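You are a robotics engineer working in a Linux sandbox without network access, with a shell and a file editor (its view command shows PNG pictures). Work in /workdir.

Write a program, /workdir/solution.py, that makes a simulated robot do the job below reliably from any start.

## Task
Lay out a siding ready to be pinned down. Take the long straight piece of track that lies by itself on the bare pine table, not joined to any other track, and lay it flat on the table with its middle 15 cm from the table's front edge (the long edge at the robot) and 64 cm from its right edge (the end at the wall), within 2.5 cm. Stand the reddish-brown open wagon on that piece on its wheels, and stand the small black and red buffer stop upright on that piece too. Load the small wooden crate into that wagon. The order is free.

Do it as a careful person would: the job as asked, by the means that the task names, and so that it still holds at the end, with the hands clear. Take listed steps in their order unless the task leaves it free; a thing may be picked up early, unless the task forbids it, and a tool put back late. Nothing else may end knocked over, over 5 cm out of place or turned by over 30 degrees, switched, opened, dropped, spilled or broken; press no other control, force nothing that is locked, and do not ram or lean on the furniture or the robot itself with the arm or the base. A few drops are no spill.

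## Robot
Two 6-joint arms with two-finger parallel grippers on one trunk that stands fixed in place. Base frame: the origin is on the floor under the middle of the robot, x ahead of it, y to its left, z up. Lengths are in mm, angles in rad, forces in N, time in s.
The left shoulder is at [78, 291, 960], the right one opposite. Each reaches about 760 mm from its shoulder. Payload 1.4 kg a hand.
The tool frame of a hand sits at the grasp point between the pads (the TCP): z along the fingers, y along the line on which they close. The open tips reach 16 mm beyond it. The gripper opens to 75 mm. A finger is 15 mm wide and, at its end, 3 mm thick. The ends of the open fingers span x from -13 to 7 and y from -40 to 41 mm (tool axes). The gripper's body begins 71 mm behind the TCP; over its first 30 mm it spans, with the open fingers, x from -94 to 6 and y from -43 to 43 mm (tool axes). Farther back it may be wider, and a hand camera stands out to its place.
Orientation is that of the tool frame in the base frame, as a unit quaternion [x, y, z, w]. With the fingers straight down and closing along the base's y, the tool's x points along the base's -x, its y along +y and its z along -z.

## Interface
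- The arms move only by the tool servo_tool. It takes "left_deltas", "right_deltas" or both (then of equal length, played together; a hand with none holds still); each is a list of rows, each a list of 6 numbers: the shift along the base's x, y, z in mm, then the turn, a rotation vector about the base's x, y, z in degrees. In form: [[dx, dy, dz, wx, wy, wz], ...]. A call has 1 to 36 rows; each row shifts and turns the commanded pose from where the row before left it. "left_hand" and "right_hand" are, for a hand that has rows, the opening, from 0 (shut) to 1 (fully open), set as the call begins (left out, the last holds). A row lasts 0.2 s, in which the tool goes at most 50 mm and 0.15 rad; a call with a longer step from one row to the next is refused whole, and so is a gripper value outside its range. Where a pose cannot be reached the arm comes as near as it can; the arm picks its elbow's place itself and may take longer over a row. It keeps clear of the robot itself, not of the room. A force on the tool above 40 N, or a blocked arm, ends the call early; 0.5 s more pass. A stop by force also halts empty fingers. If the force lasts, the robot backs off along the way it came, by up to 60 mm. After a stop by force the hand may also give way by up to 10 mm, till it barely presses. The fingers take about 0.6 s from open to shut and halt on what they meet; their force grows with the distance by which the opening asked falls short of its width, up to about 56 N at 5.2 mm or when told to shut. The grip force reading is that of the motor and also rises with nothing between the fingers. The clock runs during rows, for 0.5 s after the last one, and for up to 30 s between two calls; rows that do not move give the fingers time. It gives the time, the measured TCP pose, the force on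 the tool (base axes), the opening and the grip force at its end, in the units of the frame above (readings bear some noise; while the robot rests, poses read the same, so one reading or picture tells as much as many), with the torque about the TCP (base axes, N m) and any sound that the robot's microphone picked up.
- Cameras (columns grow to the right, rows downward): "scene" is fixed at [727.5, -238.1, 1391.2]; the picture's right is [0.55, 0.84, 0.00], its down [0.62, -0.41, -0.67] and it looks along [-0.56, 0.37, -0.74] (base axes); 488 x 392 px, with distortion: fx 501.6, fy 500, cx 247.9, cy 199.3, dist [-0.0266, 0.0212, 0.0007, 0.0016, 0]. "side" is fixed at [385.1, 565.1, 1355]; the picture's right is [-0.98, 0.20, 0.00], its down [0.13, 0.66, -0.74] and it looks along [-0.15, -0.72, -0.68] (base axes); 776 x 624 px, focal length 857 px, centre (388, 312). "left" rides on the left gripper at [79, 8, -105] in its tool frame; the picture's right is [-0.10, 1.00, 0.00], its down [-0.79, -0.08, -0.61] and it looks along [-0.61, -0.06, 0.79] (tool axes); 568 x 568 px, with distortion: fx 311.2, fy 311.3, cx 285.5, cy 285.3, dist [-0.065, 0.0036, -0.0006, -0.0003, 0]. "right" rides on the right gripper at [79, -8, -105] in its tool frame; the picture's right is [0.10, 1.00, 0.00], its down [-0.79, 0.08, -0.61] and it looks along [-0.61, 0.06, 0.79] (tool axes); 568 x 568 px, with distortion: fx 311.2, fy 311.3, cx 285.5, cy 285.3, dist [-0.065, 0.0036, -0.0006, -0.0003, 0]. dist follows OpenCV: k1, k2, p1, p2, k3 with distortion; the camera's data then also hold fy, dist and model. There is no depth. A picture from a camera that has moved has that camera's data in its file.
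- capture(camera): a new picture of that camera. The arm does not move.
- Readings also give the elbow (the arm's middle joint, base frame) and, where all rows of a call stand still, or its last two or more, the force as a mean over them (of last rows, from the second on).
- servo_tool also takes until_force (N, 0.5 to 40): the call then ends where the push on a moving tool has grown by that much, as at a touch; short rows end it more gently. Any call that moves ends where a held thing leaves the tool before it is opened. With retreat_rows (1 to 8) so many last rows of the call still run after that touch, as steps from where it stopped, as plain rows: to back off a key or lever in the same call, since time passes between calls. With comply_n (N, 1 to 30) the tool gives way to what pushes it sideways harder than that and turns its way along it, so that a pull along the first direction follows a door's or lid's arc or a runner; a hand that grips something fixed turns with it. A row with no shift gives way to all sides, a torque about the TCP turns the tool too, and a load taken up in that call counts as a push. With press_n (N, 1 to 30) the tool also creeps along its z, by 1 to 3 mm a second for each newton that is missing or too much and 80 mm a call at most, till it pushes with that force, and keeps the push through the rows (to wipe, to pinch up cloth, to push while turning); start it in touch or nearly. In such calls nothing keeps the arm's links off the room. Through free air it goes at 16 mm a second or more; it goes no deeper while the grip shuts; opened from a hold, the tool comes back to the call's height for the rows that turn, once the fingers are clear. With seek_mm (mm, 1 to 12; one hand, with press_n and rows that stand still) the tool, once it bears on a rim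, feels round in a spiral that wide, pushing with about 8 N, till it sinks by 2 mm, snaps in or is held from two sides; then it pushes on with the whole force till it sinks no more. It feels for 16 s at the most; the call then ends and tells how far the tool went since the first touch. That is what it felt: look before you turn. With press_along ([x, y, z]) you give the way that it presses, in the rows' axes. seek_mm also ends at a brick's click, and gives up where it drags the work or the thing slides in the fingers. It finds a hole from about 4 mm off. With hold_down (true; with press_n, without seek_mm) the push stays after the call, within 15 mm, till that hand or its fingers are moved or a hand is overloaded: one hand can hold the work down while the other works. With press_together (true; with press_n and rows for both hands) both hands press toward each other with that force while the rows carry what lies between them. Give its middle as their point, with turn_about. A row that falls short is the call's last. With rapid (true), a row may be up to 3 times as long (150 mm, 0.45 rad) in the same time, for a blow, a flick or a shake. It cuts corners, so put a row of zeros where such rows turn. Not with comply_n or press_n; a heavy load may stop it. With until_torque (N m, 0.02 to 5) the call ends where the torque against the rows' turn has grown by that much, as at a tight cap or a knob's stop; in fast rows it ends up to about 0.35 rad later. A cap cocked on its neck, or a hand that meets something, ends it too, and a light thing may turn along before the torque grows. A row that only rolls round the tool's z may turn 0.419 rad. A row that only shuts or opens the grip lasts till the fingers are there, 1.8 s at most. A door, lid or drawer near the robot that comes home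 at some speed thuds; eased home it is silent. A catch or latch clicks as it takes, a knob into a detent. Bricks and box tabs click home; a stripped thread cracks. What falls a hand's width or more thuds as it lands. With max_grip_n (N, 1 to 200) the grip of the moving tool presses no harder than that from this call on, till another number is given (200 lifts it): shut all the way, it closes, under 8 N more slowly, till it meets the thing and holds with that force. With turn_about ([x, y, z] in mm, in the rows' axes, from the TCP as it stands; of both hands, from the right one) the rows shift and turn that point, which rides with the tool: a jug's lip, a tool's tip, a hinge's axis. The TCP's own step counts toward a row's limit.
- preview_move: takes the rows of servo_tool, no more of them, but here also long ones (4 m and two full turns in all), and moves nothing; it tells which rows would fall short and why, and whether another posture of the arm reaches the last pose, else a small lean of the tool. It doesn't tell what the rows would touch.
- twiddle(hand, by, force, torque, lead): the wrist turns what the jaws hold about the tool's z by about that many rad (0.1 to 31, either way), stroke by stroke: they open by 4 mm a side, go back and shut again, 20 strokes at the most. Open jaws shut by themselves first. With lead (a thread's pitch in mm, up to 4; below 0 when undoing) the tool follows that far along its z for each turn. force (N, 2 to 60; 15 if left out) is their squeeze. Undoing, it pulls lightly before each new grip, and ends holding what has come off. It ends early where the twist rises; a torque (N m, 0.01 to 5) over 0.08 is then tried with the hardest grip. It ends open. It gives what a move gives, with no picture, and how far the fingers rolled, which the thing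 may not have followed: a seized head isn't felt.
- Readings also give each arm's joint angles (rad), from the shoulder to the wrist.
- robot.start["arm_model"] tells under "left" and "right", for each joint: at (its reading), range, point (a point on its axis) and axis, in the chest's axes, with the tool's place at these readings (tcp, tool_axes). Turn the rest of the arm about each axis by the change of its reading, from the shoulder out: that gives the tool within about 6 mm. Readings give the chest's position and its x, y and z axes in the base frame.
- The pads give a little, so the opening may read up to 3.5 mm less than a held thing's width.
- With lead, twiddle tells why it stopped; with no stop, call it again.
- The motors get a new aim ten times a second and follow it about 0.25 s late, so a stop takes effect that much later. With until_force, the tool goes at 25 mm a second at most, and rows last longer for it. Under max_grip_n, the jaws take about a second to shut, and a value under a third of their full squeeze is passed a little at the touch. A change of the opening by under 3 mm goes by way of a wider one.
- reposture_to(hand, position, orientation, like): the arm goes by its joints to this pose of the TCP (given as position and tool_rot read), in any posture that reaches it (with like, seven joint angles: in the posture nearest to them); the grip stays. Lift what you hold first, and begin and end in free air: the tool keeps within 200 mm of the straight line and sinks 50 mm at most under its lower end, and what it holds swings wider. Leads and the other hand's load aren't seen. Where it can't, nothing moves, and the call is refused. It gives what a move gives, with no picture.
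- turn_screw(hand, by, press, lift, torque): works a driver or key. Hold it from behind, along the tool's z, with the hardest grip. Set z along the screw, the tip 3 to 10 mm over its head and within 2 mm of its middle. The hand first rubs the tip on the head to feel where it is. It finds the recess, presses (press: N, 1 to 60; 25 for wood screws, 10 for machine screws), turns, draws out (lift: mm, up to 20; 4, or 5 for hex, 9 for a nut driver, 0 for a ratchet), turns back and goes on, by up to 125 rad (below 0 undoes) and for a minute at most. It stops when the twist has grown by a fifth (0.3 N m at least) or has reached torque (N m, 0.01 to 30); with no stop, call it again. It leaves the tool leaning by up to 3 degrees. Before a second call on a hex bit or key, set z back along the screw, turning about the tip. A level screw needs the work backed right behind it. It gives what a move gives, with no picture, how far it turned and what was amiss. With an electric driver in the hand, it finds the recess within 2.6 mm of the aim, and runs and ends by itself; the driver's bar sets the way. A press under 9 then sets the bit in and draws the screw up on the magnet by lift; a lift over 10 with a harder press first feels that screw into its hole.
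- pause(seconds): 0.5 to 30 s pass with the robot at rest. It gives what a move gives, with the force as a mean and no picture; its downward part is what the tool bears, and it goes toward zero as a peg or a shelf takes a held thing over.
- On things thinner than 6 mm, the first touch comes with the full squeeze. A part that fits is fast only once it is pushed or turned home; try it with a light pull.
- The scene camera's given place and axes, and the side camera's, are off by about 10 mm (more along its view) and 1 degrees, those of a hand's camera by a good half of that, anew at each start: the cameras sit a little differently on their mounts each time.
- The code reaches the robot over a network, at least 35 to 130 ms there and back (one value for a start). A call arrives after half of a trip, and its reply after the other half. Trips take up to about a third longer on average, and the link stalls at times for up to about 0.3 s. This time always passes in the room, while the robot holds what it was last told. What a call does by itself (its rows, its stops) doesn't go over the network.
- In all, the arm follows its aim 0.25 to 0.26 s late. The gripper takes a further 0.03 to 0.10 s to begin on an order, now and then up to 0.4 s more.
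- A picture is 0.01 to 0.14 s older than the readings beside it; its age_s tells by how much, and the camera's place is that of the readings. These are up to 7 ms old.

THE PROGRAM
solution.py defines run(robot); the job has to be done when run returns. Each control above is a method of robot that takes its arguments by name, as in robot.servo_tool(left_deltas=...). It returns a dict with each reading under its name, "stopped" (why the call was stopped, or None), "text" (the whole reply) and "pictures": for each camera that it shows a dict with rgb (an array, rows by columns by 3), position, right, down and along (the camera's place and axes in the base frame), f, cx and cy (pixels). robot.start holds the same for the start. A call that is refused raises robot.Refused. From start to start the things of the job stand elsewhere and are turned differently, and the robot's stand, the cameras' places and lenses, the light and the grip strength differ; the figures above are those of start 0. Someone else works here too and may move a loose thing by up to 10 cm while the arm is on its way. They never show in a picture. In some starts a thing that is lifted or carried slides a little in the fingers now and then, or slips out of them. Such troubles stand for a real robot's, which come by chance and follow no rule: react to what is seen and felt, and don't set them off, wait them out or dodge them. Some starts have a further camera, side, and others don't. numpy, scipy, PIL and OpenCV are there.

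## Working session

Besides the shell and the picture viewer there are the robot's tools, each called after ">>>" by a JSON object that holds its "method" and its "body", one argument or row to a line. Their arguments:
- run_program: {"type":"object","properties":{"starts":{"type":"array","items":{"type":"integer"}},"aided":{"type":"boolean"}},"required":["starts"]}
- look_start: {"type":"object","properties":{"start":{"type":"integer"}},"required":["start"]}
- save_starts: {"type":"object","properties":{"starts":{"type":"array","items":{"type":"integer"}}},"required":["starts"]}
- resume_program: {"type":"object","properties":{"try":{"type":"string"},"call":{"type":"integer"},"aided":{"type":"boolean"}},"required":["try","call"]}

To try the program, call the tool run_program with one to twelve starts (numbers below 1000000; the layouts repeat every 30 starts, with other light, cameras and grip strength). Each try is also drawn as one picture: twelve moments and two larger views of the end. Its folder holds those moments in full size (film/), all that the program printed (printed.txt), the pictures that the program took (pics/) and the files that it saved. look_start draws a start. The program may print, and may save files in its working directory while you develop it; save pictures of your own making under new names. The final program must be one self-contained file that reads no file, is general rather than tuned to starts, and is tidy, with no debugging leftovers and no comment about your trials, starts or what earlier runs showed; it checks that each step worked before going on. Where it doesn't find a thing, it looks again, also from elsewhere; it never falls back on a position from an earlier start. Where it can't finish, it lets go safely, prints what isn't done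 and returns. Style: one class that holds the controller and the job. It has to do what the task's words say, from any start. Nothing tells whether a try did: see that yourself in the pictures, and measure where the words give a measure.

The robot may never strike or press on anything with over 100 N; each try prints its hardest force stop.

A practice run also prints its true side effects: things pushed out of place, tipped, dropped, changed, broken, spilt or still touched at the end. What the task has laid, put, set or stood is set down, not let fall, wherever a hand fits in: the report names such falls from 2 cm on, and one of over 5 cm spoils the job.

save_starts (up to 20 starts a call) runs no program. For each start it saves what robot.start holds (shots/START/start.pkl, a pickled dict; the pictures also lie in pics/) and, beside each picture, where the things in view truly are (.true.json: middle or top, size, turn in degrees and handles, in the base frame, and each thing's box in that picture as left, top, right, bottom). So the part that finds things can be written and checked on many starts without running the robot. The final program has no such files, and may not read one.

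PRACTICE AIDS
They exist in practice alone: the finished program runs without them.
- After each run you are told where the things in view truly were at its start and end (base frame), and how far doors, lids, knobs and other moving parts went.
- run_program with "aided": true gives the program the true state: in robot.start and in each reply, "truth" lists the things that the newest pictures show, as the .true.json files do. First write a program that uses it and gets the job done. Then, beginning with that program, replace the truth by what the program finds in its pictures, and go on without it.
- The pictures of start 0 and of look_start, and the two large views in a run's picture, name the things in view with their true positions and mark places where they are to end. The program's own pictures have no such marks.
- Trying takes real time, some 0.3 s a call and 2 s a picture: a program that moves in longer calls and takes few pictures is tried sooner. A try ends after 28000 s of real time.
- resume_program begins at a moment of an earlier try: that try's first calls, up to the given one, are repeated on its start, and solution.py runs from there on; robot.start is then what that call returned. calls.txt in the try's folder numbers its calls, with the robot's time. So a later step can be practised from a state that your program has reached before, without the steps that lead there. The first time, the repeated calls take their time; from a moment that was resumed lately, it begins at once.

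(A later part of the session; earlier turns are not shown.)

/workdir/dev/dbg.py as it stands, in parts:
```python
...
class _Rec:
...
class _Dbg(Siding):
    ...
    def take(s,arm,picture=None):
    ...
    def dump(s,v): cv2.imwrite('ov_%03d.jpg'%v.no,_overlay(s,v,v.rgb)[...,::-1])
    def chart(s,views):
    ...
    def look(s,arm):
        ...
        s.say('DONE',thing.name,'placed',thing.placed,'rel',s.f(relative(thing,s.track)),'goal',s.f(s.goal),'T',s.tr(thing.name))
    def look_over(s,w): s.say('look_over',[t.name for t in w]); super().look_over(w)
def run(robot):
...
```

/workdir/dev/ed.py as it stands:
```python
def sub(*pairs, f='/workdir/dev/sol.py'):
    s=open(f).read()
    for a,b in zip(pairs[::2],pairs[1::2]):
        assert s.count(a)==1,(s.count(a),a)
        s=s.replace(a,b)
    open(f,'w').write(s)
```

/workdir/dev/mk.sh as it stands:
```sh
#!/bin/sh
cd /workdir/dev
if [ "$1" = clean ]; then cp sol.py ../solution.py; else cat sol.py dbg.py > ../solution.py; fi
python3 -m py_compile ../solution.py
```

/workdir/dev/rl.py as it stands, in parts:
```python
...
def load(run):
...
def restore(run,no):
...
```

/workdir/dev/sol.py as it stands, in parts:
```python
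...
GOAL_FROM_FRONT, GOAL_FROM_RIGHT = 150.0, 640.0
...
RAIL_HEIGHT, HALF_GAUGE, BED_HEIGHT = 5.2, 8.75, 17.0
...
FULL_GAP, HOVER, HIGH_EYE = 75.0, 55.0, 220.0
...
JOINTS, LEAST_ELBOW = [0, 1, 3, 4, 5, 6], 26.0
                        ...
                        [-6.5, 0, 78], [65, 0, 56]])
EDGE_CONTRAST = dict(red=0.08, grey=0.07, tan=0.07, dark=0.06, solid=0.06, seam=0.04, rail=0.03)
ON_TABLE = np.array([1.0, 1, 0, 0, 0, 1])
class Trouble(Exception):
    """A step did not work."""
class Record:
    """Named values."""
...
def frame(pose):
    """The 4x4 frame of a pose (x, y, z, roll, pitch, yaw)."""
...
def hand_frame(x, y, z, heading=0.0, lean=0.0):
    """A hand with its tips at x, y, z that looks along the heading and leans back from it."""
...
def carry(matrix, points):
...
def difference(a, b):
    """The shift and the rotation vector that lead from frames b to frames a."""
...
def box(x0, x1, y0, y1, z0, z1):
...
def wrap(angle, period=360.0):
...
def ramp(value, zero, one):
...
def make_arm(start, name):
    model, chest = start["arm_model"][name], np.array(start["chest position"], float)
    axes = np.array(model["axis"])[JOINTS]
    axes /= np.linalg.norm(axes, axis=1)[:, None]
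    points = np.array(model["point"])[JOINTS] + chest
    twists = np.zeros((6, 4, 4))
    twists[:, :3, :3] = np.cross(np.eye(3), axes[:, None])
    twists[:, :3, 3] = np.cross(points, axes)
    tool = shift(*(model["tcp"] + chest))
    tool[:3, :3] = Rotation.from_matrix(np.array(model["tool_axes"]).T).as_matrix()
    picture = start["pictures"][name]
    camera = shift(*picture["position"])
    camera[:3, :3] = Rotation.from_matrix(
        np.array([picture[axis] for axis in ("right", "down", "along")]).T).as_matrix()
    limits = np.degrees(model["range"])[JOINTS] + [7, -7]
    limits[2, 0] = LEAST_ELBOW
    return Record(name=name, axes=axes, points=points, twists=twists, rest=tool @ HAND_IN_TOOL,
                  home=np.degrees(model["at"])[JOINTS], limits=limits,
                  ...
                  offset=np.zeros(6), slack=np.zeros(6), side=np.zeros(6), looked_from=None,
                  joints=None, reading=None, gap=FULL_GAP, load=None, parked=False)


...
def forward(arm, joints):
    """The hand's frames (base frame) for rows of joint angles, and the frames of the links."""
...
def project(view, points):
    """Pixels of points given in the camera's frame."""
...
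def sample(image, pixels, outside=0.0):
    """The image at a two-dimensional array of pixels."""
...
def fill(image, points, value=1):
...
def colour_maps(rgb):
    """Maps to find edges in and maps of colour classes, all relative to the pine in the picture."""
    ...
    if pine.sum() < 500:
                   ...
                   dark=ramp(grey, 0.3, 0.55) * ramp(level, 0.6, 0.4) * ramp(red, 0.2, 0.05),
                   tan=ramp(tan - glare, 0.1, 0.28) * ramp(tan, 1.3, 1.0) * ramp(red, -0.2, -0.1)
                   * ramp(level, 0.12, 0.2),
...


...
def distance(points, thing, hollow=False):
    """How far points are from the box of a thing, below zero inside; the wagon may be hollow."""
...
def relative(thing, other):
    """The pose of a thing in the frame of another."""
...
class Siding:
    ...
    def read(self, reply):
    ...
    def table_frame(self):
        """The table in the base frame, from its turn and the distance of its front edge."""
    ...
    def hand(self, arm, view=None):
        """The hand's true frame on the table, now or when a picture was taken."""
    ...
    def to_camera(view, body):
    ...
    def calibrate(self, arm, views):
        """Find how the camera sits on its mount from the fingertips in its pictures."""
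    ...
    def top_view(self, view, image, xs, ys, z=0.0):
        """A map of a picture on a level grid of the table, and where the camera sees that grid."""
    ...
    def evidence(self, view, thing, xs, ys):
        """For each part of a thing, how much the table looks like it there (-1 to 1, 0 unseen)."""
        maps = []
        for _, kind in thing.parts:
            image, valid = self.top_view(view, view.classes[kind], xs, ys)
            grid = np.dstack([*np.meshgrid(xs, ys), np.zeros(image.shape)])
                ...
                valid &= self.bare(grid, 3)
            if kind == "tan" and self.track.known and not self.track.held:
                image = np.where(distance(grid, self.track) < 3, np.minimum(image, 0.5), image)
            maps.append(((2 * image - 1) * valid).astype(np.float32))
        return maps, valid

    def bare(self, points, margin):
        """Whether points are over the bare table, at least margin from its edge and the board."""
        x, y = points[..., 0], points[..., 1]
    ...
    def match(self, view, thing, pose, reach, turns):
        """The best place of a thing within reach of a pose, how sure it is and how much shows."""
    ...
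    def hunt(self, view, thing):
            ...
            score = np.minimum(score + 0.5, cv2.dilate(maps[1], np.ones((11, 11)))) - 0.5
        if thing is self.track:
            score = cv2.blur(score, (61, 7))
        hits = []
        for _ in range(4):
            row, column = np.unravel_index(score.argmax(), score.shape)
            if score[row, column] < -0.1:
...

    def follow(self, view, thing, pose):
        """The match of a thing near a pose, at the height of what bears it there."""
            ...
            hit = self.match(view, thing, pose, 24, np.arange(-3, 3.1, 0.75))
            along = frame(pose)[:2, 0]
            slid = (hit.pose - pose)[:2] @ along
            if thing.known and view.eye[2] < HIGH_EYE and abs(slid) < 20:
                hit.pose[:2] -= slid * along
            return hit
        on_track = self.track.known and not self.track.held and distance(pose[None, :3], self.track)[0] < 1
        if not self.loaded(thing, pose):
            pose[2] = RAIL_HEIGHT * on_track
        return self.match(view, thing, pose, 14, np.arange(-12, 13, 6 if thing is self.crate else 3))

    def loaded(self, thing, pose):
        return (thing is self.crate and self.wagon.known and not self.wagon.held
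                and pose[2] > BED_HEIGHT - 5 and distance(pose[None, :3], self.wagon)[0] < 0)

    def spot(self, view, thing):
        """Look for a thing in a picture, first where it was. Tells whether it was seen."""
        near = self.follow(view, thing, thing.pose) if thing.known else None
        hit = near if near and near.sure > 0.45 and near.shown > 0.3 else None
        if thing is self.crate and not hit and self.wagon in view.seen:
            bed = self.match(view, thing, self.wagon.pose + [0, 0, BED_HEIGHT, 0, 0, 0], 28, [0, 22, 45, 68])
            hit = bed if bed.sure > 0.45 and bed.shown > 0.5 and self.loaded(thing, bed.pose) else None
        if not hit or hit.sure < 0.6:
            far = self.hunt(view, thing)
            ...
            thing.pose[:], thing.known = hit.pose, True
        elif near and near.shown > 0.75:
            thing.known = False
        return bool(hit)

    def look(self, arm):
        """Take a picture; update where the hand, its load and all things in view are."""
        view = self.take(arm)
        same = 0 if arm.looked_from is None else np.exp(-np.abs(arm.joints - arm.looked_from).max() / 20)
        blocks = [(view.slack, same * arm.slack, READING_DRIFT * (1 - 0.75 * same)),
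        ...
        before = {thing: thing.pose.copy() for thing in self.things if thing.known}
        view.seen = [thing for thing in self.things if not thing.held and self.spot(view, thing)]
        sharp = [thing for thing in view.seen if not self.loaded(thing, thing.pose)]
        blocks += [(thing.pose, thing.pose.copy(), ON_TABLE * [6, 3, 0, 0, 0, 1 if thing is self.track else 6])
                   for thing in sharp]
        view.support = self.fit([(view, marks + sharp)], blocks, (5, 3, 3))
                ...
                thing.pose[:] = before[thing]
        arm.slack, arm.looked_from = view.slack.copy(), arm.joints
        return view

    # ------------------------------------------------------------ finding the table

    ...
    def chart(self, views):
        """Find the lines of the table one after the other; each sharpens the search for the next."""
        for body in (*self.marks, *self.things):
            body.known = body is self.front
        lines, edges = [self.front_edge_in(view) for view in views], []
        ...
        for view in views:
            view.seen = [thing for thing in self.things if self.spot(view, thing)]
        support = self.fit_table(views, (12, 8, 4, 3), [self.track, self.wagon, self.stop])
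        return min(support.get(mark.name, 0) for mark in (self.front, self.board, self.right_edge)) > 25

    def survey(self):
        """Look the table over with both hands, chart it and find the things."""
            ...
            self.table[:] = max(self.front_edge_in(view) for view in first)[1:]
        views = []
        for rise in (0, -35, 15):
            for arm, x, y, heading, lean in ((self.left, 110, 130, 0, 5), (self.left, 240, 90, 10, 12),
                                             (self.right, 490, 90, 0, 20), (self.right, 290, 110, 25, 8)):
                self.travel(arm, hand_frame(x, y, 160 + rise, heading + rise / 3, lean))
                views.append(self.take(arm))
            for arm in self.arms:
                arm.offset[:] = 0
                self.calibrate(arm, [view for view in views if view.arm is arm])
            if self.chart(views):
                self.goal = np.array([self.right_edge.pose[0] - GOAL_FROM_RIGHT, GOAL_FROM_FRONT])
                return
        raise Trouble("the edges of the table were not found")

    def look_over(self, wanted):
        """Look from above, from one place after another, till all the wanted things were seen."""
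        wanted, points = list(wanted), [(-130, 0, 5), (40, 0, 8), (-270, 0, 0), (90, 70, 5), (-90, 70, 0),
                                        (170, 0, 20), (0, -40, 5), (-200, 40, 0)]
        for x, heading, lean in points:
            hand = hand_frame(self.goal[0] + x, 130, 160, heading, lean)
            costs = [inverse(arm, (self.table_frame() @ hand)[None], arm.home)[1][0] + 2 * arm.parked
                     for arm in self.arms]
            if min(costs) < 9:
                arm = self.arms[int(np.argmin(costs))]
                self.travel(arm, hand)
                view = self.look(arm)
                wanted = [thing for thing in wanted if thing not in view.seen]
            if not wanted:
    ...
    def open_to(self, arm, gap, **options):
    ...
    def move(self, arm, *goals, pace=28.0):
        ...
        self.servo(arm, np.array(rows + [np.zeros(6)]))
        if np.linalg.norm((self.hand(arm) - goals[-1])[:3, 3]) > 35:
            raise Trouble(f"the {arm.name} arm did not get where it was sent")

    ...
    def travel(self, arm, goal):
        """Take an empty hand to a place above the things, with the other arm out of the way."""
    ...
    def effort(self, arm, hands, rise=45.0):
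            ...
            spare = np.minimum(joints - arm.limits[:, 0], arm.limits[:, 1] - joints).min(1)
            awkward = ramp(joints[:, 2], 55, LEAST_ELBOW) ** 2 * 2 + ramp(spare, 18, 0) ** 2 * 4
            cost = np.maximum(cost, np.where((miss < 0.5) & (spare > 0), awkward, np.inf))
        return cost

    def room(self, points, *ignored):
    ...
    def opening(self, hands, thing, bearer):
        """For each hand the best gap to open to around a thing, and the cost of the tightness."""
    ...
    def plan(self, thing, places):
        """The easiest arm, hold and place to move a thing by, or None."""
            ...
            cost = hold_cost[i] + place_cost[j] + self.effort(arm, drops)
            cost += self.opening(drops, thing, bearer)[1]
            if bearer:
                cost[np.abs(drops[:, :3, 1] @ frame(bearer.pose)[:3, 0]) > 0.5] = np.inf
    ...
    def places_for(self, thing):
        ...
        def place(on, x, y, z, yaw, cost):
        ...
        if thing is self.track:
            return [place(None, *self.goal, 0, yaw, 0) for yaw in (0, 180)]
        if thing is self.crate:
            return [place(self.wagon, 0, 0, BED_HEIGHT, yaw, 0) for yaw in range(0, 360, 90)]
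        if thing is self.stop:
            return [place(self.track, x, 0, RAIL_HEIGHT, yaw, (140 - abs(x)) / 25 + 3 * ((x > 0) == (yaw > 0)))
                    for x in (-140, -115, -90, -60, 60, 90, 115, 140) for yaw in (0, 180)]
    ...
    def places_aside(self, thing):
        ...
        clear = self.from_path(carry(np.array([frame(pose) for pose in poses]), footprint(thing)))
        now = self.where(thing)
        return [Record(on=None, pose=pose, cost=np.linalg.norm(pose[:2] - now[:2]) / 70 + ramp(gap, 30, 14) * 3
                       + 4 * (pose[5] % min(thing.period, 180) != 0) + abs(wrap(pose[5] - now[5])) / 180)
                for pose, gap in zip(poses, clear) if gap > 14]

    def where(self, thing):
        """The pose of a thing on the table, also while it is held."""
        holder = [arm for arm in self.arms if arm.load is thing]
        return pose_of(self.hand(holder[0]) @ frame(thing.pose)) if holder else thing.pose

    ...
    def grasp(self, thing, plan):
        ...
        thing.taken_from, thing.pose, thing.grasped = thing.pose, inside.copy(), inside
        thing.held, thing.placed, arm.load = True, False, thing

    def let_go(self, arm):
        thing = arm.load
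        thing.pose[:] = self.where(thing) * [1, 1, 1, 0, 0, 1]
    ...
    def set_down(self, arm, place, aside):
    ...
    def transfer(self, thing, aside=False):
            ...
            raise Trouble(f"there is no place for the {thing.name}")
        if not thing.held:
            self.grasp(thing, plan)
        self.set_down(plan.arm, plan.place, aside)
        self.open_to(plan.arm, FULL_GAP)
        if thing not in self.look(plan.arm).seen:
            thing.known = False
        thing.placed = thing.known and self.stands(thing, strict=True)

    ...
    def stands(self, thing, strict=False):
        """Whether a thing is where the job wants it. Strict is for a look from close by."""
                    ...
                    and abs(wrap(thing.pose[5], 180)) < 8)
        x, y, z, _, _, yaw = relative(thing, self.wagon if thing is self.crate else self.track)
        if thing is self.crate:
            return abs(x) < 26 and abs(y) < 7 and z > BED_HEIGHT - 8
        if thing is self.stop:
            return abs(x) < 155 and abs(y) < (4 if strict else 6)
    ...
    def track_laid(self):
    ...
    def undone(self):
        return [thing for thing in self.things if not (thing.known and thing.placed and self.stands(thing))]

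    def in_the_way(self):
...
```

View /workdir/m.png

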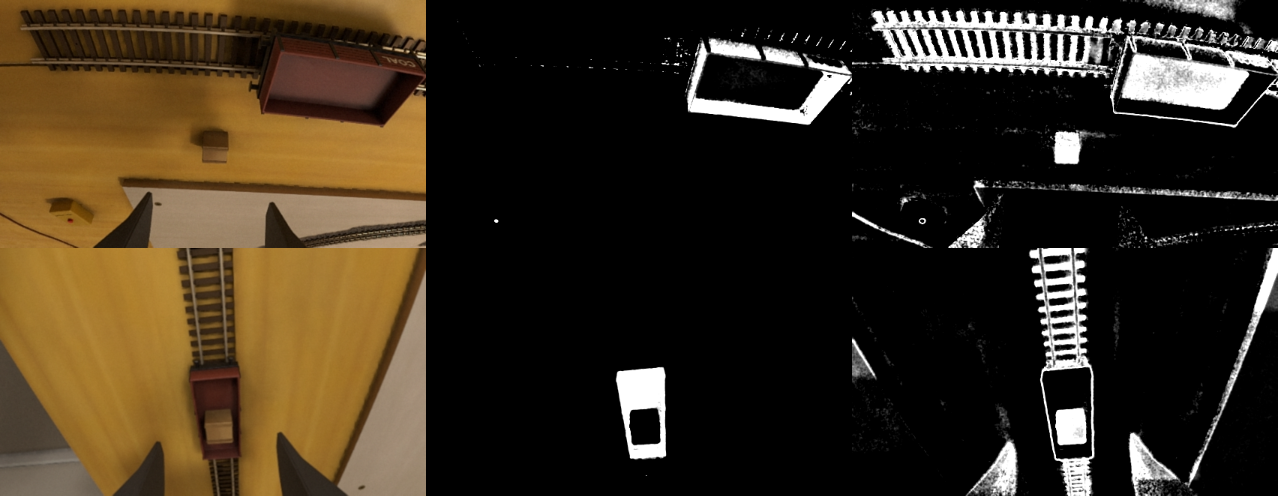

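```bash
cd /workdir/dev; cat > /tmp/a.py <<'E'
import sys; sys.path.insert(0,'/workdir/dev')
from rl import *
import json
R=[];K=[]
for s in range(30):
    st=pickle.load(open(f'../shots/{s}/start.pkl','rb'))
    for cam in ('left','right'):
        e,c=colour_maps(st['pictures'][cam]['rgb']); T=json.load(open(f'../shots/{s}/pics/000_{cam}.true.json'))['things']
        for t in T:
            b=t.get('box') or t.get('box_px')
            if not b: continue
            x0,y0,x1,y1=[int(x) for x in b]
            if min(x0,y0)<3 or max(x1,y1)>564: continue
            if t['name']=='model crate' and y1<330:
                m=np.zeros((568,568),bool); m[y0:y1,x0:x1]=1; m&=cv2.erode(c['tan'],np.ones((3,3)))>0.8
                if m.sum()>20: L=-e['dark'][m]; top=L>=np.percentile(L,60); R.append([s,np.median(e['grey'][m][top]),np.median(e['tan'][m][top]),np.median(L[top]),np.percentile(L,10),np.percentile(e['grey'][m],90),np.percentile(e['tan'][m],90)])
        t=[t for t in T if t['name'][:4]=='long' and t['centre'][2]<755]
        if t:
            x0,y0,x1,y1=[int(max(x,0)) for x in t[0]['box']]; m=np.zeros((568,568),bool); m[y0:min(y1,300),x0:x1]=1
            m&=(c['tan']>0.8)
            if m.sum()>200: K.append(np.percentile(-e['dark'][m],[25,50,75,90]))
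R=np.array(R); print(len(R),'grey tan level | level10 grey90 tan90'); print(np.percentile(R[:,1:],[0,10,50,90,100],axis=0)); print(np.percentile(K,[0,50,100],axis=0))
E
python3 /tmp/a.py
```

```text
37 grey tan level | level10 grey90 tan90
[[0.25 0.27 0.63 0.45 0.3  0.34]
 [0.29 0.3  0.67 0.48 0.31 0.36]
 [0.3  0.34 0.75 0.55 0.33 0.38]
 [0.33 0.37 0.86 0.62 0.36 0.41]
 [0.35 0.37 0.92 0.66 0.44 0.41]]
[[0.31 0.4  0.52 0.57]
 [0.41 0.5  0.59 0.67]
 [0.52 0.58 0.65 0.73]]
```

```bash
cd /workdir/dev; cat > /tmp/a.py <<'E'
import sys; sys.path.insert(0,'/workdir/dev')
from rl import *
for run in ('012_start3','012_start0'):
    st,calls,fs,ST=load(run); C=[];K=[]
    for no in list(ST)[::2]:
        if no not in fs: continue
        S,arm=restore(run,no); v=S.look(arm)
        if S.crate in v.seen:
            m=np.zeros((568,568),np.uint8); fill(m,project(v,carry(S.to_camera(v,S.crate),box(-7,7,-7,7,2,14)))); m=(m>0)&(v.hidden==0)
            if m.sum()>30: C.append(np.r_[np.percentile(v.edges['tan'][m],[10,50,90]),np.percentile(v.edges['grey'][m],[10,50,90]),np.percentile(-v.edges['dark'][m],[10,90])])
        if S.track in v.seen:
            m=np.zeros((568,568),np.uint8); fill(m,project(v,carry(S.to_camera(v,S.track),box(-40,40,-6,6,2,2)))); m=(m>0)&(v.hidden==0)
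            if m.sum()>300: K.append(np.r_[np.percentile(v.edges['tan'][m],[10,50,90]),np.percentile(v.edges['grey'][m],[10,50,90]),np.percentile(-v.edges['dark'][m],[10,90])])
    print(np.percentile(C,[0,50,100],axis=0)); print(np.percentile(K,[0,50,80],axis=0))
E
python3 /tmp/a.py
```

```text
[[ 0.18  0.27  0.34 -0.11  0.08  0.34  0.25  0.49]
 [ 0.29  0.35  0.39 -0.03  0.23  0.37  0.47  0.66]
 [ 0.36  0.39  0.42  0.18  0.32  0.42  0.71  0.95]]
[[ 0.09  0.19  0.39 -0.12  0.13  0.32  0.06  0.24]
 [ 0.24  0.92  1.39  0.06  0.31  0.56  0.26  0.55]
 [ 0.45  1.17  1.47  0.28  0.45  0.65  0.3   0.68]]
[[ 0.21  0.33  0.37 -0.17  0.17  0.33  0.31  0.43]
 [ 0.3   0.35  0.39  0.15  0.31  0.36  0.57  0.77]
 [ 0.33  0.38  0.43  0.19  0.32  0.38  0.74  0.91]]
[[0.07 0.17 0.39 0.01 0.13 0.33 0.11 0.28]
 [0.1  0.24 0.43 0.06 0.17 0.41 0.34 0.64]
 [0.48 1.15 1.31 0.14 0.26 0.51 0.37 0.69]]
```

```bash
cd /workdir/dev; cat > p.py <<'E'
from ed import sub
sub(
'''ramp(tan - glare, 0.1, 0.28) * ramp(tan, 1.3, 1.0)''','''ramp(tan - glare, 0.1, 0.28) * ramp(tan, 0.75, 0.55)''',
'''        maps = []
        for _, kind in thing.parts:
''','''        def square(width):
            return np.ones((int(width / 2 / (xs[1] - xs[0])) * 2 + 1,) * 2)

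        maps = []
        for _, kind in thing.parts:
''',
'''            if kind == "tan" and self.track.known and not self.track.held:
                image = np.where(distance(grid, self.track) < 3, np.minimum(image, 0.5), image)
''','''            if kind == "tan" and self.track.known and not self.track.held:
                unstriped = cv2.morphologyEx(image, cv2.MORPH_OPEN, square(7))
                image = np.where(distance(grid, self.track) < 3, unstriped, image)
            if thing is self.wagon:
                pine = self.top_view(view, view.classes["pine"], xs, ys)[0]
                image = np.maximum(image, cv2.morphologyEx(image, cv2.MORPH_CLOSE, square(31)) - pine)
''',
'''        if not self.loaded(thing, pose):
            pose[2] = RAIL_HEIGHT * on_track
''','''        pose[2] = RAIL_HEIGHT * on_track
''',
'''    def loaded(self, thing, pose):
        return (thing is self.crate and self.wagon.known and not self.wagon.held
                and pose[2] > BED_HEIGHT - 5 and distance(pose[None, :3], self.wagon)[0] < 0)
''','''    def loaded(self, thing):
        return thing is self.crate and thing.known and not thing.held and thing.pose[2] > BED_HEIGHT - 1

    def wood_in_wagon(self, view):
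        """Whether the crate shows through the wagon's open top; None if that is not in view."""
        grid = np.dstack([*np.mgrid[-30:31, -11:12], np.full((61, 23), self.wagon.size[2])])
        pixels = project(view, carry(self.to_camera(view, self.wagon), grid))
        shown = sample(view.hidden, pixels, 1) == 0
        wood = cv2.blur(sample(view.classes["tan"], pixels) * shown, (11, 11), borderType=cv2.BORDER_CONSTANT)
        return True if wood.max() > 0.7 else False if shown.mean() > 0.9 and wood.max() < 0.3 else None
''',
'''        near = self.follow(view, thing, thing.pose) if thing.known else None
        hit = near if near and near.sure > 0.45 and near.shown > 0.3 else None
        if thing is self.crate and not hit and self.wagon in view.seen:
            bed = self.match(view, thing, self.wagon.pose + [0, 0, BED_HEIGHT, 0, 0, 0], 28, [0, 22, 45, 68])
            hit = bed if bed.sure > 0.45 and bed.shown > 0.5 and self.loaded(thing, bed.pose) else None
''','''        if thing is self.crate and (self.loaded(thing) or not thing.known):
            wood = self.wood_in_wagon(view) if self.wagon in view.seen else None
            if wood:
                thing.pose[:], thing.known = self.wagon.pose + [0, 0, BED_HEIGHT, 0, 0, 0], True
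            if wood is not False and thing.known:
                return bool(wood)
            thing.known = False
        near = self.follow(view, thing, thing.pose) if thing.known else None
        hit = near if near and near.sure > 0.45 and near.shown > 0.3 else None
''',
'''        elif near and near.shown > 0.75:
            thing.known = False
        return bool(hit)
''','''        elif near and near.shown > 0.75 and near.sure < 0.3:
            thing.known = False
        return bool(hit)

    def spot_all(self, view):
        for thing in self.things:
            if not thing.held and self.spot(view, thing):
                view.seen.append(thing)
''',
'''        view.seen = [thing for thing in self.things if not thing.held and self.spot(view, thing)]
        sharp = [thing for thing in view.seen if not self.loaded(thing, thing.pose)]
''','''        self.spot_all(view)
        sharp = [thing for thing in view.seen if not self.loaded(thing)]
''',
'''            view.seen = [thing for thing in self.things if self.spot(view, thing)]
''','''            view.seen = []
            self.spot_all(view)
''',
'''if not self.loaded(thing, thing.pose)
                and self''','''if not self.loaded(thing)
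                and self''',
'''        x, y, z, _, _, yaw = relative(thing, self.wagon if thing is self.crate else self.track)
        if thing is self.crate:
            return abs(x) < 26 and abs(y) < 7 and z > BED_HEIGHT - 8
''','''        if thing is self.crate:
            return self.loaded(thing)
        x, y, _, _, _, yaw = relative(thing, self.track)
''',
'''        return [thing for thing in self.things if not (thing.known and thing.placed and self.stands(thing))]
''','''        return [thing for thing in self.things if not self.loaded(thing)
                and not (thing.known and thing.placed and self.stands(thing))]
''',
'''        thing.held, thing.placed, arm.load = True, False, thing
''','''        thing.held, thing.placed, arm.load = True, False, thing
        if thing is self.wagon and self.loaded(self.crate):
            self.crate.known = False
''',
'''        if not thing.held:
            self.grasp(thing, plan)
        self.set_down(plan.arm, plan.place, aside)
        self.open_to(plan.arm, FULL_GAP)
        if thing not in self.look(plan.arm).seen:
            thing.known = False
''','''        if aside or thing.held or not self.stands(thing, strict=True):
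            if not thing.held:
                self.grasp(thing, plan)
            self.set_down(plan.arm, plan.place, aside)
            self.open_to(plan.arm, FULL_GAP)
            if thing not in self.look(plan.arm).seen:
                thing.known = False
''',
# the robot's own body
'''EDGE_CONTRAST = dict(''','''HAND_HULL = np.array([[x, k * y, z] for x, y, z in ((-8, 30, 0), (26, 30, 0), (-8, 50, 65), (86, 50, 65),
                                                    (-113, 0, 101)) for k in (-1, 1)])
SHOULDER_PLATE = np.array([184.0, 872.0])
EDGE_CONTRAST = dict(''',
'''            awkward = ramp(joints[:, 2], 55, LEAST_ELBOW) ** 2 * 2 + ramp(spare, 18, 0) ** 2 * 4
            cost = np.maximum(cost, np.where((miss < 0.5) & (spare > 0), awkward, np.inf))
        return cost
''','''            clear = (carry(goals, HAND_HULL)[..., ::2] - SHOULDER_PLATE).max(-1).min(-1)
            awkward = (ramp(joints[:, 2], 55, LEAST_ELBOW) ** 2 * 2 + ramp(spare, 18, 0) ** 2 * 4
                       + ramp(clear, 20, 0) * 2)
            cost = np.maximum(cost, np.where((miss < 0.5) & (spare > 0) & (clear > 0), awkward, np.inf))
        for failed in arm.failed:
            error = difference(hands, failed) * [1, 1, 0.2, 2, 2, 1]
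            cost += 20 * ramp(np.linalg.norm(error, axis=1), 50, 20)
        return cost
''',
'''load=None, parked=False)''','''load=None, parked=False, failed=[])''',
'''        if np.linalg.norm((self.hand(arm) - goals[-1])[:3, 3]) > 35:
            raise''','''        error = difference(forward(arm, path[-1])[0], arm.reading)
        if np.linalg.norm(error * [1, 1, 0.6, 2, 2, 2]) > 20:
            arm.failed.append(goals[-1])
            raise''',
'''        now = self.where(thing)
        return [Record(on=None, pose=pose, cost=np.linalg.norm(pose[:2] - now[:2]) / 70 + ramp(gap, 30, 14) * 3
                       + 4 * (pose[5] % min(thing.period, 180) != 0) + abs(wrap(pose[5] - now[5])) / 180)
                for pose, gap in zip(poses, clear) if gap > 14]
''','''        now = self.where(thing)
        way, turned = np.linalg.norm(poses[:, :2] - now[:2], axis=1), wrap(poses[:, 5] - now[5])
        costs = (way / 70 + np.abs(turned) / 180 + 4 * (poses[:, 5] % min(thing.period, 180) != 0)
                 + ramp(clear, 30, 14) * 3 + ramp(carry(self.table_frame(), poses[:, :3])[:, 0], 320, 270) * 6)
        if self.track_laid():
            costs += np.abs(poses[:, 0] - self.goal[0] + 50) / 30
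        futile = (way < 25) & (np.abs(wrap(turned, min(thing.period, 180))) < 20) & (not thing.held)
        return [Record(on=None, pose=poses[i], cost=costs[i]) for i in np.flatnonzero((clear > 14) & ~futile)]
''')
E
python3 p.py; grep -n "loaded(" sol.py; python3 t6.py 0 1 2 3 4 5 6 7 8 9 23 26 28 2>&1 | sed 's/ g[0-9]*//g'; ./mk.sh
```

```text
651:    def loaded(self, thing):
664:        if thing is self.crate and (self.loaded(thing) or not thing.known):
702:        sharp = [thing for thing in view.seen if not self.loaded(thing)]
1089:        if thing is self.wagon and self.loaded(self.crate):
1203:            return self.loaded(thing)
1213:        return [thing for thing in self.things if not self.loaded(thing)
1217:        return [thing for thing in self.things[1:] if not self.loaded(thing)
0 wa>:l c1 l0 | cr>:l c4 l16 | tr:l c3 l0 | wa:l c0 l0 | bu:l c4 l24 | cr:l c10 l8 3s
1 bu>:l c1 l0 | wa>:l c6 l32 | tr:r c4 l0 | wa:l c4 l24 | bu:l c0 l0 | cr:r c15 l32 3s
2 cr>:r c6 l32 | tr:r c3 l0 | wa:r c6 l39 | bu:l c3 l0 | cr:l c11 l24 1s
3 wa>:l c2 l8 | bu>:l c2 l0 | cr>:r c5 l24 | tr:r c0 l0 | wa:l c3 l8 | bu:l c1 l0 | cr:l c12 l32 4s
4 cr>:l c1 l0 | wa>:l c2 l0 | bu>:l c5 l10 | tr:r c2 l0 | wa:l c2 l0 | bu:l c3 l0 | cr:l c9 l0 4s
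5 wa>:l c2 l0 | cr>:l c5 l24 | tr:r c2 l0 | wa:l c2 l0 | bu:l c3 l10 | cr:l c11 l24 3s
6 wa>:l c1 l0 | bu>:l c2 l0 | cr>:l c2 l0 | tr:l c1 l0 | wa:l c1 l0 | bu:l c3 l24 | cr:l c8 l0 6s
7 bu>:l c1 l0 | wa>:l c5 l32 | cr>:r c6 l16 | tr:r c0 l0 | wa:l c5 l24 | bu:l c3 l0 | cr:l c10 l16 5s
8 bu>:l c2 l0 | cr>:l c5 l16 | wa>:r c13 l39 | tr:r c0 l0 | wa:l c5 l24 | bu:l c3 l0 | cr:l c10 l16 5s
9 wa>:l c5 l24 | tr:r c2 l0 | wa:l c4 l16 | bu:l c1 l0 | cr:l c12 l32 1s
23 wa>:l c1 l0 | cr>:r c6 l24 | tr:r c0 l0 | wa:l c3 l0 | bu:l c9 l32 | cr:r c12 l24 3s
26 cr>:l c2 l0 | wa>:l c5 l24 | tr:r c8 l0 | wa:l c6 l24 | bu:r c4 l0 | cr:r c10 l16 4s
28 wa>:l c2 l0 | cr>:l c3 l16 | tr:r c2 l0 | wa:l c3 l0 | bu:l c7 l32 | cr:l c10 l16 4s
```

>>> {"method": "run_program", "body": {
  "starts": [4,1,2,5,8],
  "aided": true
}}

```text
start 4: the program ran to its end; ended at 283 s after 186 calls; force stops 0; side effects: none; picture: runs/014_start4/film.png
truly, at the start (base frame, mm): long straight track middle [339.0, -42.0, 752.0], turned -45.0 degrees; open wagon middle [339.0, 47.0, 766.0], turned -59.0 degrees; buffer stop middle [264.0, 105.0, 759.0], turned -11.0 degrees; model crate middle [431.0, 19.0, 758.0], turned -89.0 degrees; brown wagon bed top [339.0, 47.0, 767.0], turned -59.0 degrees; curved track middle [451.0, 270.0, 762.0], turned -22.0 degrees; long straight track middle [185.0, 468.0, 762.0], turned -45.0 degrees; pin hammer middle [677.0, 402.0, 768.0], turned -21.0 degrees
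truly, at the end (base frame, mm): long straight track middle [425.0, -11.0, 752.0], turned -45.0 degrees; open wagon middle [392.0, 21.0, 771.0], turned -45.0 degrees; buffer stop middle [327.0, 85.0, 763.0], turned -46.0 degrees; model crate middle [395.0, 18.0, 782.0], turned -131.0 degrees; brown wagon bed top [392.0, 21.0, 772.0], turned -45.0 degrees; long straight track middle [185.0, 468.0, 762.0], turned -45.0 degrees; model locomotive middle [111.0, 542.0, 791.0], turned -45.0 degrees; curved track middle [451.0, 270.0, 762.0], turned -22.0 degrees; pin hammer middle [677.0, 402.0, 768.0], turned -21.0 degrees; pin packet middle [454.0, 722.0, 765.0]
truly, parts that move: speed knob turns from 0 (shut) to 270 (open) degrees: 0 at the start, 0 to 0 on the way, 0 at the end; direction switch turns from -22 (shut) to 22 (open) degrees: -22 at the start, -22 to -22 on the way, -22 at the end; front wheels turns from 0 (shut) to 360 (open) degrees: -2 at the start, -2 to -2 on the way, -2 at the end; rear wheels turns from 0 (shut) to 360 (open) degrees: -12.6 at the start, -12.6 to -12.6 on the way, -12.6 at the end
The siding is laid out.
calls 186 pics 58 clock 282.8 cpu 29

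start 1: the program ran to its end; ended at 270 s after 163 calls; force stops 0; side effects: none; picture: runs/014_start1/film.png
truly, at the start (base frame, mm): long straight track middle [410.0, -42.0, 752.0], turned -45.0 degrees; table front strip top [124.0, 336.0, 750.0], turned -45.0 degrees; open wagon middle [503.0, -17.0, 766.0], turned 81.0 degrees; buffer stop middle [391.0, 115.0, 759.0], turned 153.0 degrees; model crate middle [593.0, -50.0, 758.0], turned -41.0 degrees; brown wagon bed top [503.0, -17.0, 767.0], turned 81.0 degrees; curved track middle [521.0, 270.0, 762.0], turned -22.0 degrees; long straight track middle [256.0, 468.0, 762.0], turned -45.0 degrees
truly, at the end (base frame, mm): long straight track middle [500.0, -15.0, 752.0], turned 135.0 degrees; table front strip top [124.0, 336.0, 750.0], turned -45.0 degrees; open wagon middle [500.0, -14.0, 771.0], turned 135.0 degrees; buffer stop middle [398.0, 88.0, 763.0], turned 136.0 degrees; model crate middle [500.0, -15.0, 782.0], turned -136.0 degrees; brown wagon bed top [500.0, -14.0, 772.0], turned 135.0 degrees; long straight track middle [256.0, 468.0, 762.0], turned -45.0 degrees; curved track middle [521.0, 270.0, 762.0], turned -22.0 degrees
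truly, parts that move: speed knob turns from 0 (shut) to 270 (open) degrees: 0 at the start, 0 to 0 on the way, 0 at the end; direction switch turns from -22 (shut) to 22 (open) degrees: -22 at the start, -22 to -22 on the way, -22 at the end; front wheels turns from 0 (shut) to 360 (open) degrees: 0 at the start, -16.4 to 8.7 on the way, -16.4 at the end; rear wheels turns from 0 (shut) to 360 (open) degrees: -13.7 at the start, -21.3 to -13.7 on the way, -21.3 at the end; pliers handle turns from 11 (shut) to 0 (open) degrees: 11 at the start, 11 to 11 on the way, 11 at the end
The siding is laid out.
calls 163 pics 51 clock 269.7 cpu 24

start 2: the program ran to its end; ended at 266 s after 183 calls; force stops 0; side effects: none; picture: runs/014_start2/film.png
truly, at the start (base frame, mm): long straight track middle [410.0, -42.0, 752.0], turned -45.0 degrees; open wagon middle [598.0, -7.0, 766.0], turned 10.0 degrees; buffer stop middle [501.0, 100.0, 759.0], turned 85.0 degrees; model crate middle [548.0, -84.0, 758.0], turned -85.0 degrees; brown wagon bed top [598.0, -7.0, 767.0], turned 10.0 degrees; curved track middle [521.0, 270.0, 762.0], turned -22.0 degrees; long straight track middle [256.0, 468.0, 762.0], turned -45.0 degrees; pin hammer middle [748.0, 402.0, 768.0], turned -21.0 degrees
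truly, at the end (base frame, mm): long straight track middle [499.0, -18.0, 752.0], turned 136.0 degrees; table front strip top [124.0, 336.0, 750.0], turned -45.0 degrees; open wagon middle [498.0, -17.0, 771.0], turned -44.0 degrees; buffer stop middle [398.0, 77.0, 763.0], turned 137.0 degrees; model crate middle [500.0, -20.0, 782.0], turned -45.0 degrees; brown wagon bed top [498.0, -17.0, 772.0], turned -44.0 degrees; long straight track middle [256.0, 468.0, 762.0], turned -45.0 degrees; model locomotive middle [182.0, 542.0, 791.0], turned -45.0 degrees; thin-nosed pliers middle [309.0, 659.0, 765.0], turned 17.0 degrees; pliers handle middle [307.0, 677.0, 765.0], turned to 11.0 degrees (shut 11.0, open 0.0); curved track middle [521.0, 270.0, 762.0], turned -22.0 degrees; curved track middle [57.0, 736.0, 762.0], turned -67.0 degrees
truly, parts that move: pliers handle turns from 11 (shut) to 0 (open) degrees: 11 at the start, 11 to 11 on the way, 11 at the end; speed knob turns from 0 (shut) to 270 (open) degrees: 0 at the start, 0 to 0 on the way, 0 at the end; direction switch turns from -22 (shut) to 22 (open) degrees: -22 at the start, -22 to -22 on the way, -22 at the end; rear wheels turns from 0 (shut) to 360 (open) degrees: 0 at the start, -18.2 to 0 on the way, -17.9 at the end; front wheels turns from 0 (shut) to 360 (open) degrees: 0 at the start, -66.1 to 0 on the way, -65.8 at the end
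The siding is laid out.
calls 183 pics 53 clock 266.2 cpu 24

start 5: the program ran to its end; ended at 264 s after 162 calls; force stops 0; side effects: none; picture: runs/014_start5/film.png
truly, at the start (base frame, mm): long straight track middle [339.0, -42.0, 752.0], turned -45.0 degrees; open wagon middle [410.0, 51.0, 766.0], turned -77.0 degrees; buffer stop middle [235.0, 192.0, 759.0], turned -163.0 degrees; model crate middle [495.0, -76.0, 758.0], turned -135.0 degrees; brown wagon bed top [410.0, 51.0, 767.0], turned -77.0 degrees; curved track middle [450.0, 270.0, 762.0], turned -22.0 degrees; long straight track middle [185.0, 468.0, 762.0], turned -45.0 degrees
truly, at the end (base frame, mm): long straight track middle [432.0, -22.0, 752.0], turned -45.0 degrees; open wagon middle [430.0, -22.0, 771.0], turned -45.0 degrees; buffer stop middle [330.0, 79.0, 762.0], turned 135.0 degrees; model crate middle [431.0, -23.0, 782.0], turned 135.0 degrees; brown wagon bed top [430.0, -22.0, 772.0], turned -45.0 degrees; long straight track middle [185.0, 468.0, 762.0], turned -45.0 degrees; thin-nosed pliers middle [238.0, 659.0, 765.0], turned 17.0 degrees; pliers handle middle [237.0, 677.0, 765.0], turned to 11.0 degrees (shut 11.0, open 0.0); curved track middle [450.0, 270.0, 762.0], turned -22.0 degrees; pin hammer middle [677.0, 402.0, 768.0], turned -21.0 degrees; pin packet middle [454.0, 723.0, 765.0]; curved track middle [-14.0, 736.0, 762.0], turned -67.0 degrees
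truly, parts that move: pliers handle turns from 11 (shut) to 0 (open) degrees: 11 at the start, 11 to 11 on the way, 11 at the end; speed knob turns from 0 (shut) to 270 (open) degrees: 0 at the start, 0 to 0 on the way, 0 at the end; direction switch turns from -22 (shut) to 22 (open) degrees: -22 at the start, -22 to -22 on the way, -22 at the end; front wheels turns from 0 (shut) to 360 (open) degrees: 0.2 at the start, 0.2 to 0.2 on the way, 0.2 at the end; rear wheels turns from 0 (shut) to 360 (open) degrees: -1.9 at the start, -1.9 to -1.9 on the way, -1.9 at the end
The siding is laid out.
calls 162 pics 51 clock 264.0 cpu 25

start 8: the program ran to its end; ended at 424 s after 300 calls; force stops 0; side effects: none; picture: runs/014_start8/film.png
truly, at the start (base frame, mm): long straight track middle [375.0, -78.0, 752.0], turned -45.0 degrees; open wagon middle [507.0, -12.0, 766.0], turned -136.0 degrees; buffer stop middle [390.0, 57.0, 759.0], turned 39.0 degrees; model crate middle [455.0, -66.0, 758.0], turned 161.0 degrees; brown wagon bed top [507.0, -12.0, 767.0], turned -136.0 degrees; curved track middle [486.0, 235.0, 762.0], turned -22.0 degrees; long straight track middle [221.0, 433.0, 762.0], turned -45.0 degrees; pin hammer middle [712.0, 366.0, 768.0], turned -21.0 degrees; model locomotive middle [146.0, 507.0, 791.0], turned -45.0 degrees
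truly, at the end (base frame, mm): long straight track middle [454.0, -41.0, 752.0], turned -45.0 degrees; open wagon middle [461.0, -46.0, 771.0], turned 134.0 degrees; buffer stop middle [362.0, 51.0, 762.0], turned -44.0 degrees; model crate middle [463.0, -51.0, 782.0], turned 135.0 degrees; brown wagon bed top [461.0, -46.0, 772.0], turned 134.0 degrees; long straight track middle [221.0, 433.0, 762.0], turned -45.0 degrees; model locomotive middle [146.0, 507.0, 791.0], turned -45.0 degrees; thin-nosed pliers middle [273.0, 623.0, 765.0], turned 17.0 degrees; pliers handle middle [272.0, 641.0, 765.0], turned to 11.0 degrees (shut 11.0, open 0.0); curved track middle [486.0, 235.0, 762.0], turned -22.0 degrees; curved track middle [22.0, 701.0, 762.0], turned -67.0 degrees; pin packet middle [490.0, 687.0, 765.0]; pin hammer middle [712.0, 366.0, 768.0], turned -21.0 degrees
truly, parts that move: pliers handle turns from 11 (shut) to 0 (open) degrees: 11 at the start, 11 to 11 on the way, 11 at the end; speed knob turns from 0 (shut) to 270 (open) degrees: 0 at the start, 0 to 0 on the way, 0 at the end; direction switch turns from -22 (shut) to 22 (open) degrees: -22 at the start, -22 to -22 on the way, -22 at the end; front wheels turns from 0 (shut) to 360 (open) degrees: 0 at the start, -10 to 1.8 on the way, -10 at the end; rear wheels turns from 0 (shut) to 360 (open) degrees: 0 at the start, 0 to 21.2 on the way, 8.3 at the end
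The siding is laid out.
calls 300 pics 86 clock 424.1 cpu 40
```

```bash
cd /workdir; ls runs/014_start5 | grep -v ov_; for r in 012_start0 012_start3 014_start1 014_start2 014_start4 014_start5 014_start8; do echo $r $(grep chart runs/$r/log.txt | cut -c12-150); python3 - $r <<'E'
import sys,re
L=open('/workdir/runs/%s/log.txt'%sys.argv[1]).read().split('\n'); o=''
for l in L:
    m=re.search(r'look (\w) tip (\S+) \S+ (\S+) .*?tr\((\S+)',l)
    if m and float(m[3])>120: o+=' %s@%.0f:%s'%(m[1],float(m[2]),m[4])
    if 'DONE track' in l: o+=' |goal '+re.search(r'goal (\S+)',l)[1]+'|'
print('    ',o[:200])
E
done
```

```text
calls.pkl
calls.txt
film
film.png
log.txt
pics
printed.txt
solution.py
states.pkl
012_start0 chart True table -45.2 193.1 seam/board/end/right 165.2 274.6 404.2 918.1 ['tr', 'wa', 'bu', 'cr'] off 0.7 15.4 1.3 2.2 1.0 3.4 | -1.3 -14.
      l@144:218.0 |goal 278.1| l@146:273.8 l@320:275.6 l@10:271.9 r@370:279.9 l@188:270.3 l@277:275.9 l@80:275.9 l@148:273.4 l@317:275.0 l@10:271.1 r@374:279.0 l@187:269.4 l@276:276.0 l@81:276.0 l@149:273.
012_start3 chart True table -45.0 141.3 seam/board/end/right 163.9 272.9 510.5 1001.1 ['tr', 'wa', 'bu', 'cr'] off -1.3 -2.4 1.5 -1.1 -2.1 1.4 | 1.1 2
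      r@228:326.0 |goal 361.1| r@230:360.2 r@231:359.9 r@232:360.1 r@229:360.3 r@233:360.2 r@233:360.0 r@229:360.6 r@229:360.5 r@229:360.5 r@229:360.6 r@229:360.7 r@229:360.6 r@231:360.6 r@231:360.7 r@232:
014_start1 chart True table -45.3 198.2 seam/board/end/right 164.2 274.2 507.0 995.2 ['tr', 'wa', 'bu', 'cr'] off -1.5 2.5 2.5 -2.6 -1.9 1.8 | 0.2 -1.
      l@225:319.8 |goal 355.2| l@225:364.0
014_start2 chart True table -44.8 187.5 seam/board/end/right 164.3 274.1 516.1 1008.1 ['tr', 'wa', 'bu', 'cr'] off -0.1 2.3 0.5 0.2 1.6 -0.5 | -1.5 -0
      r@232:326.9 |goal 368.1| l@240:375.2
014_start4 chart True table -44.9 139.2 seam/board/end/right 164.0 273.9 457.9 949.1 ['tr', 'wa', 'bu', 'cr'] off -0.4 1.5 0.6 0.3 -1.0 -2.1 | 0.1 -1.
      l@177:273.4 r@347:270.9 |goal 309.1| l@175:311.3
014_start5 chart True table -45.0 147.4 seam/board/end/right 163.9 273.6 455.1 953.6 ['tr', 'wa', 'bu', 'cr'] off -1.9 1.6 1.0 -1.6 -1.1 -0.4 | 1.6 -1
      l@185:270.5 r@352:267.9 r@45:259.0 |goal 313.6| r@189:318.6
014_start8 chart True table -45.1 140.5 seam/board/end/right 163.4 271.8 568.1 1001.9 ['tr', 'wa', 'bu', 'cr'] off -0.6 2.9 -0.4 -1.9 2.0 1.7 | 0.6 -2
      r@234:328.6 |goal 361.9| l@233:359.3
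```

```bash
cd /workdir; ls runs/012_start0 | grep ov_ | head -5; python3 - <<'E'
import cv2,numpy as np,glob
ims=[]
for r in ('012_start0','014_start5'):
    for f in sorted(glob.glob(f'runs/{r}/ov_*'))[:4][1:]:
        im=cv2.imread(f)[230:500,110:450]; ims.append(cv2.resize(im,None,fx=1.45,fy=1.45,interpolation=cv2.INTER_CUBIC))
cv2.imwrite('m.png',np.vstack([np.hstack(ims[:3]),np.hstack(ims[3:])]))
E
```

```text
ov_003.jpg
ov_005.jpg
ov_008.jpg
ov_010.jpg
ov_013.jpg
```

View /workdir/m.png

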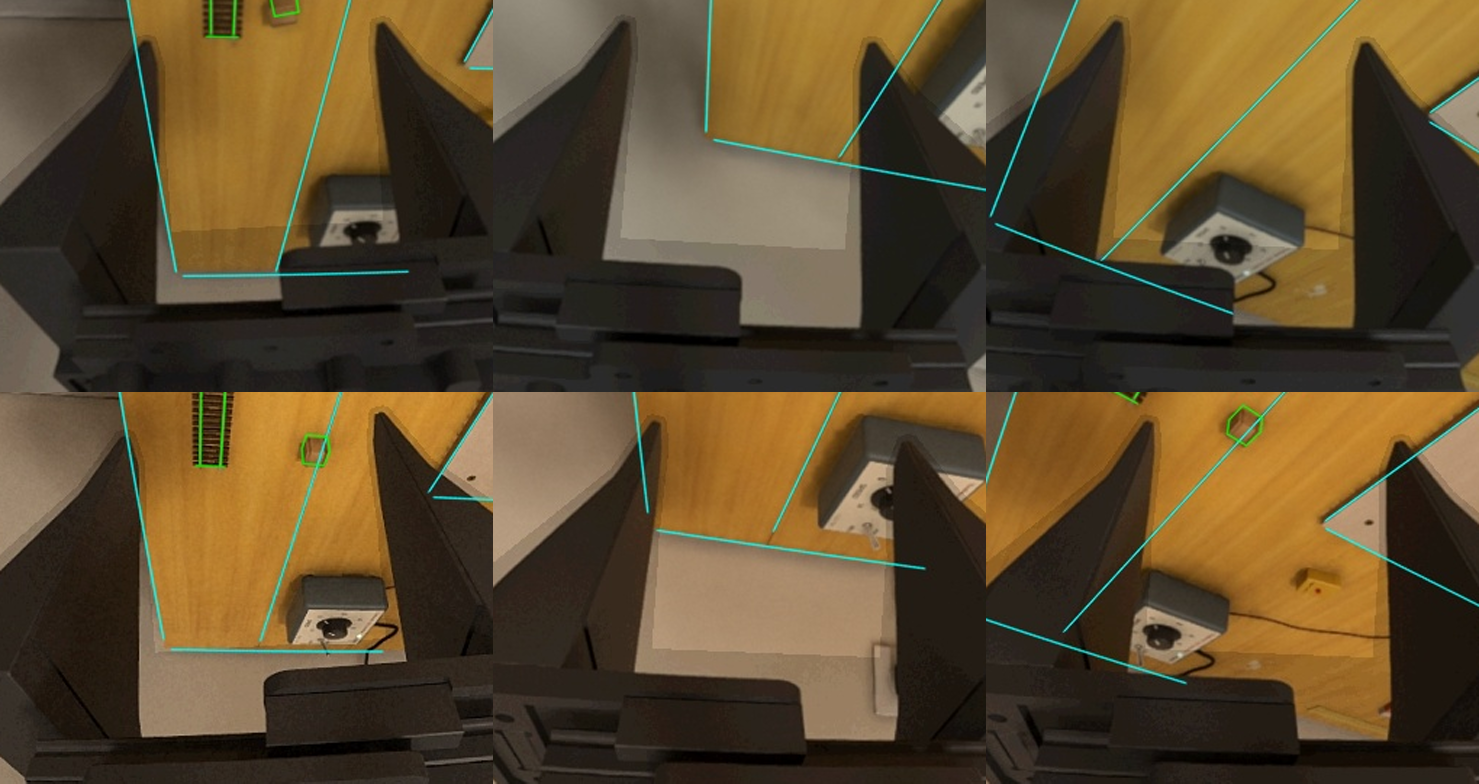

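```bash
cd /workdir/dev; cat > p.py <<'E'
from ed import sub
s=open('sol.py').read()
a=s.index("        views = []\n        for rise in"); b=s.index("    def look_over")
s=s[:a]+'''        for rise in (0, -35, 15):
            views = self.views_from(
                (self.left, 110, 130, 160 + rise, rise / 3, 5), (self.left, 240, 90, 160 + rise, 10, 12),
                (self.right, 470, 90, 160 + rise, rise / 3, 18), (self.right, 290, 110, 160 + rise, 25, 8))
            for arm in self.arms:
                arm.offset[:] = 0
                self.calibrate(arm, [view for view in views if view.arm is arm])
            if self.chart(views):
                x = self.right_edge.pose[0] - GOAL_FROM_RIGHT
                views += self.views_from(
                    (self.right, x + 150, 90, 160, 0, 16), (self.right, x + 110, 140, 150, -8, 19),
                    (self.right, x + 30, 130, 160, 8, 20), (self.right, x - 130, 120, 160, 0, 3),
                    (self.left, x - 20, 120, 165, 0, 22), (self.left, x - 140, 110, 160, 0, 3))
                if self.chart(views):
                    self.goal = np.array([self.right_edge.pose[0] - GOAL_FROM_RIGHT, GOAL_FROM_FRONT])
                    return
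        raise Trouble("the edges of the table were not found")

    def views_from(self, *posts):
        views = []
        for arm, *post in posts:
            self.travel(arm, hand_frame(*post))
            views.append(self.take(arm))
        return views

'''+s[b:]
open('sol.py','w').write(s)
sub(
'''            along = frame(pose)[:2, 0]
            slid = (hit.pose - pose)[:2] @ along
            if thing.known and view.eye[2] < HIGH_EYE and abs(slid) < 20:
                hit.pose[:2] -= slid * along
''','''            axes = frame(pose)[:2, :2]
            along, across = (hit.pose - pose)[:2] @ axes
            doubt = 10 if view.eye[2] > HIGH_EYE and hit.shown > 0.9 else 20
            if thing.known and abs(along) < doubt and abs(across) < 8:
                hit.pose[:2] -= along * axes[:, 0]
''',
'''ON_TABLE * [6, 3, 0, 0, 0, 1 if thing is self.track else 6])
                   for thing in sharp]''','''np.array([0.3, 3, 0, 0, 0, 1] if thing is self.track
                                                            else [6, 3, 0, 0, 0, 6])) for thing in sharp]''',
'''        view = self.take(arm)
        same =''','''        view, reckoned = self.take(arm), self.hand(arm)[0, 3]
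        same =''',
'''        arm.slack, arm.looked_from = view.slack.copy(), arm.joints
''','''        arm.slack, arm.looked_from = view.slack.copy(), arm.joints
        if arm.load is self.track:  # lengthwise, the readings tell a short move better than a low view
            arm.slack[:3] += (reckoned - self.hand(arm)[0, 3]) * self.table_frame()[:3, 0]
''',
'''[self.track, self.wagon, self.stop])
''','''self.things)
''',
'''            return [place(None, *self.goal, 0, yaw, 0) for yaw in (0, 180)]''','''            return [place(None, *self.goal, 0, 180 * np.round(self.where(thing)[5] / 180), 0)]''',
'''            cost += self.opening(drops, thing, bearer)[1]
''','''            swing = wrap(np.array([place.pose[5] for place in places]) - self.where(thing)[5]
                         + (bearer.pose[5] if bearer else 0))
            cost += self.opening(drops, thing, bearer)[1] + np.abs(swing[j]) / 120
''',
'''        costs = (way / 70 + np.abs(turned) / 180 + 4''','''        costs = (way / 70 + 4''',
'''            if thing not in self.look(plan.arm).seen:
                thing.known = False
        thing.placed''','''            if thing is self.track:
                self.look_over([thing])
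            elif thing not in self.look(plan.arm).seen:
                thing.known = False
        thing.placed''')
E
python3 p.py; cat > e5.py <<'E'
def run(robot):
    R=_Rec(robot); S=_Dbg(R)
    try: S.survey()
    finally: open('log.txt','w').write('\n'.join(S.L)+'\n'); pickle.dump((robot.start,R.calls),open('calls.pkl','wb'))
E
cat sol.py dbg.py e5.py > ../solution.py; python3 -m py_compile ../solution.py
```

```text
(no output)
```

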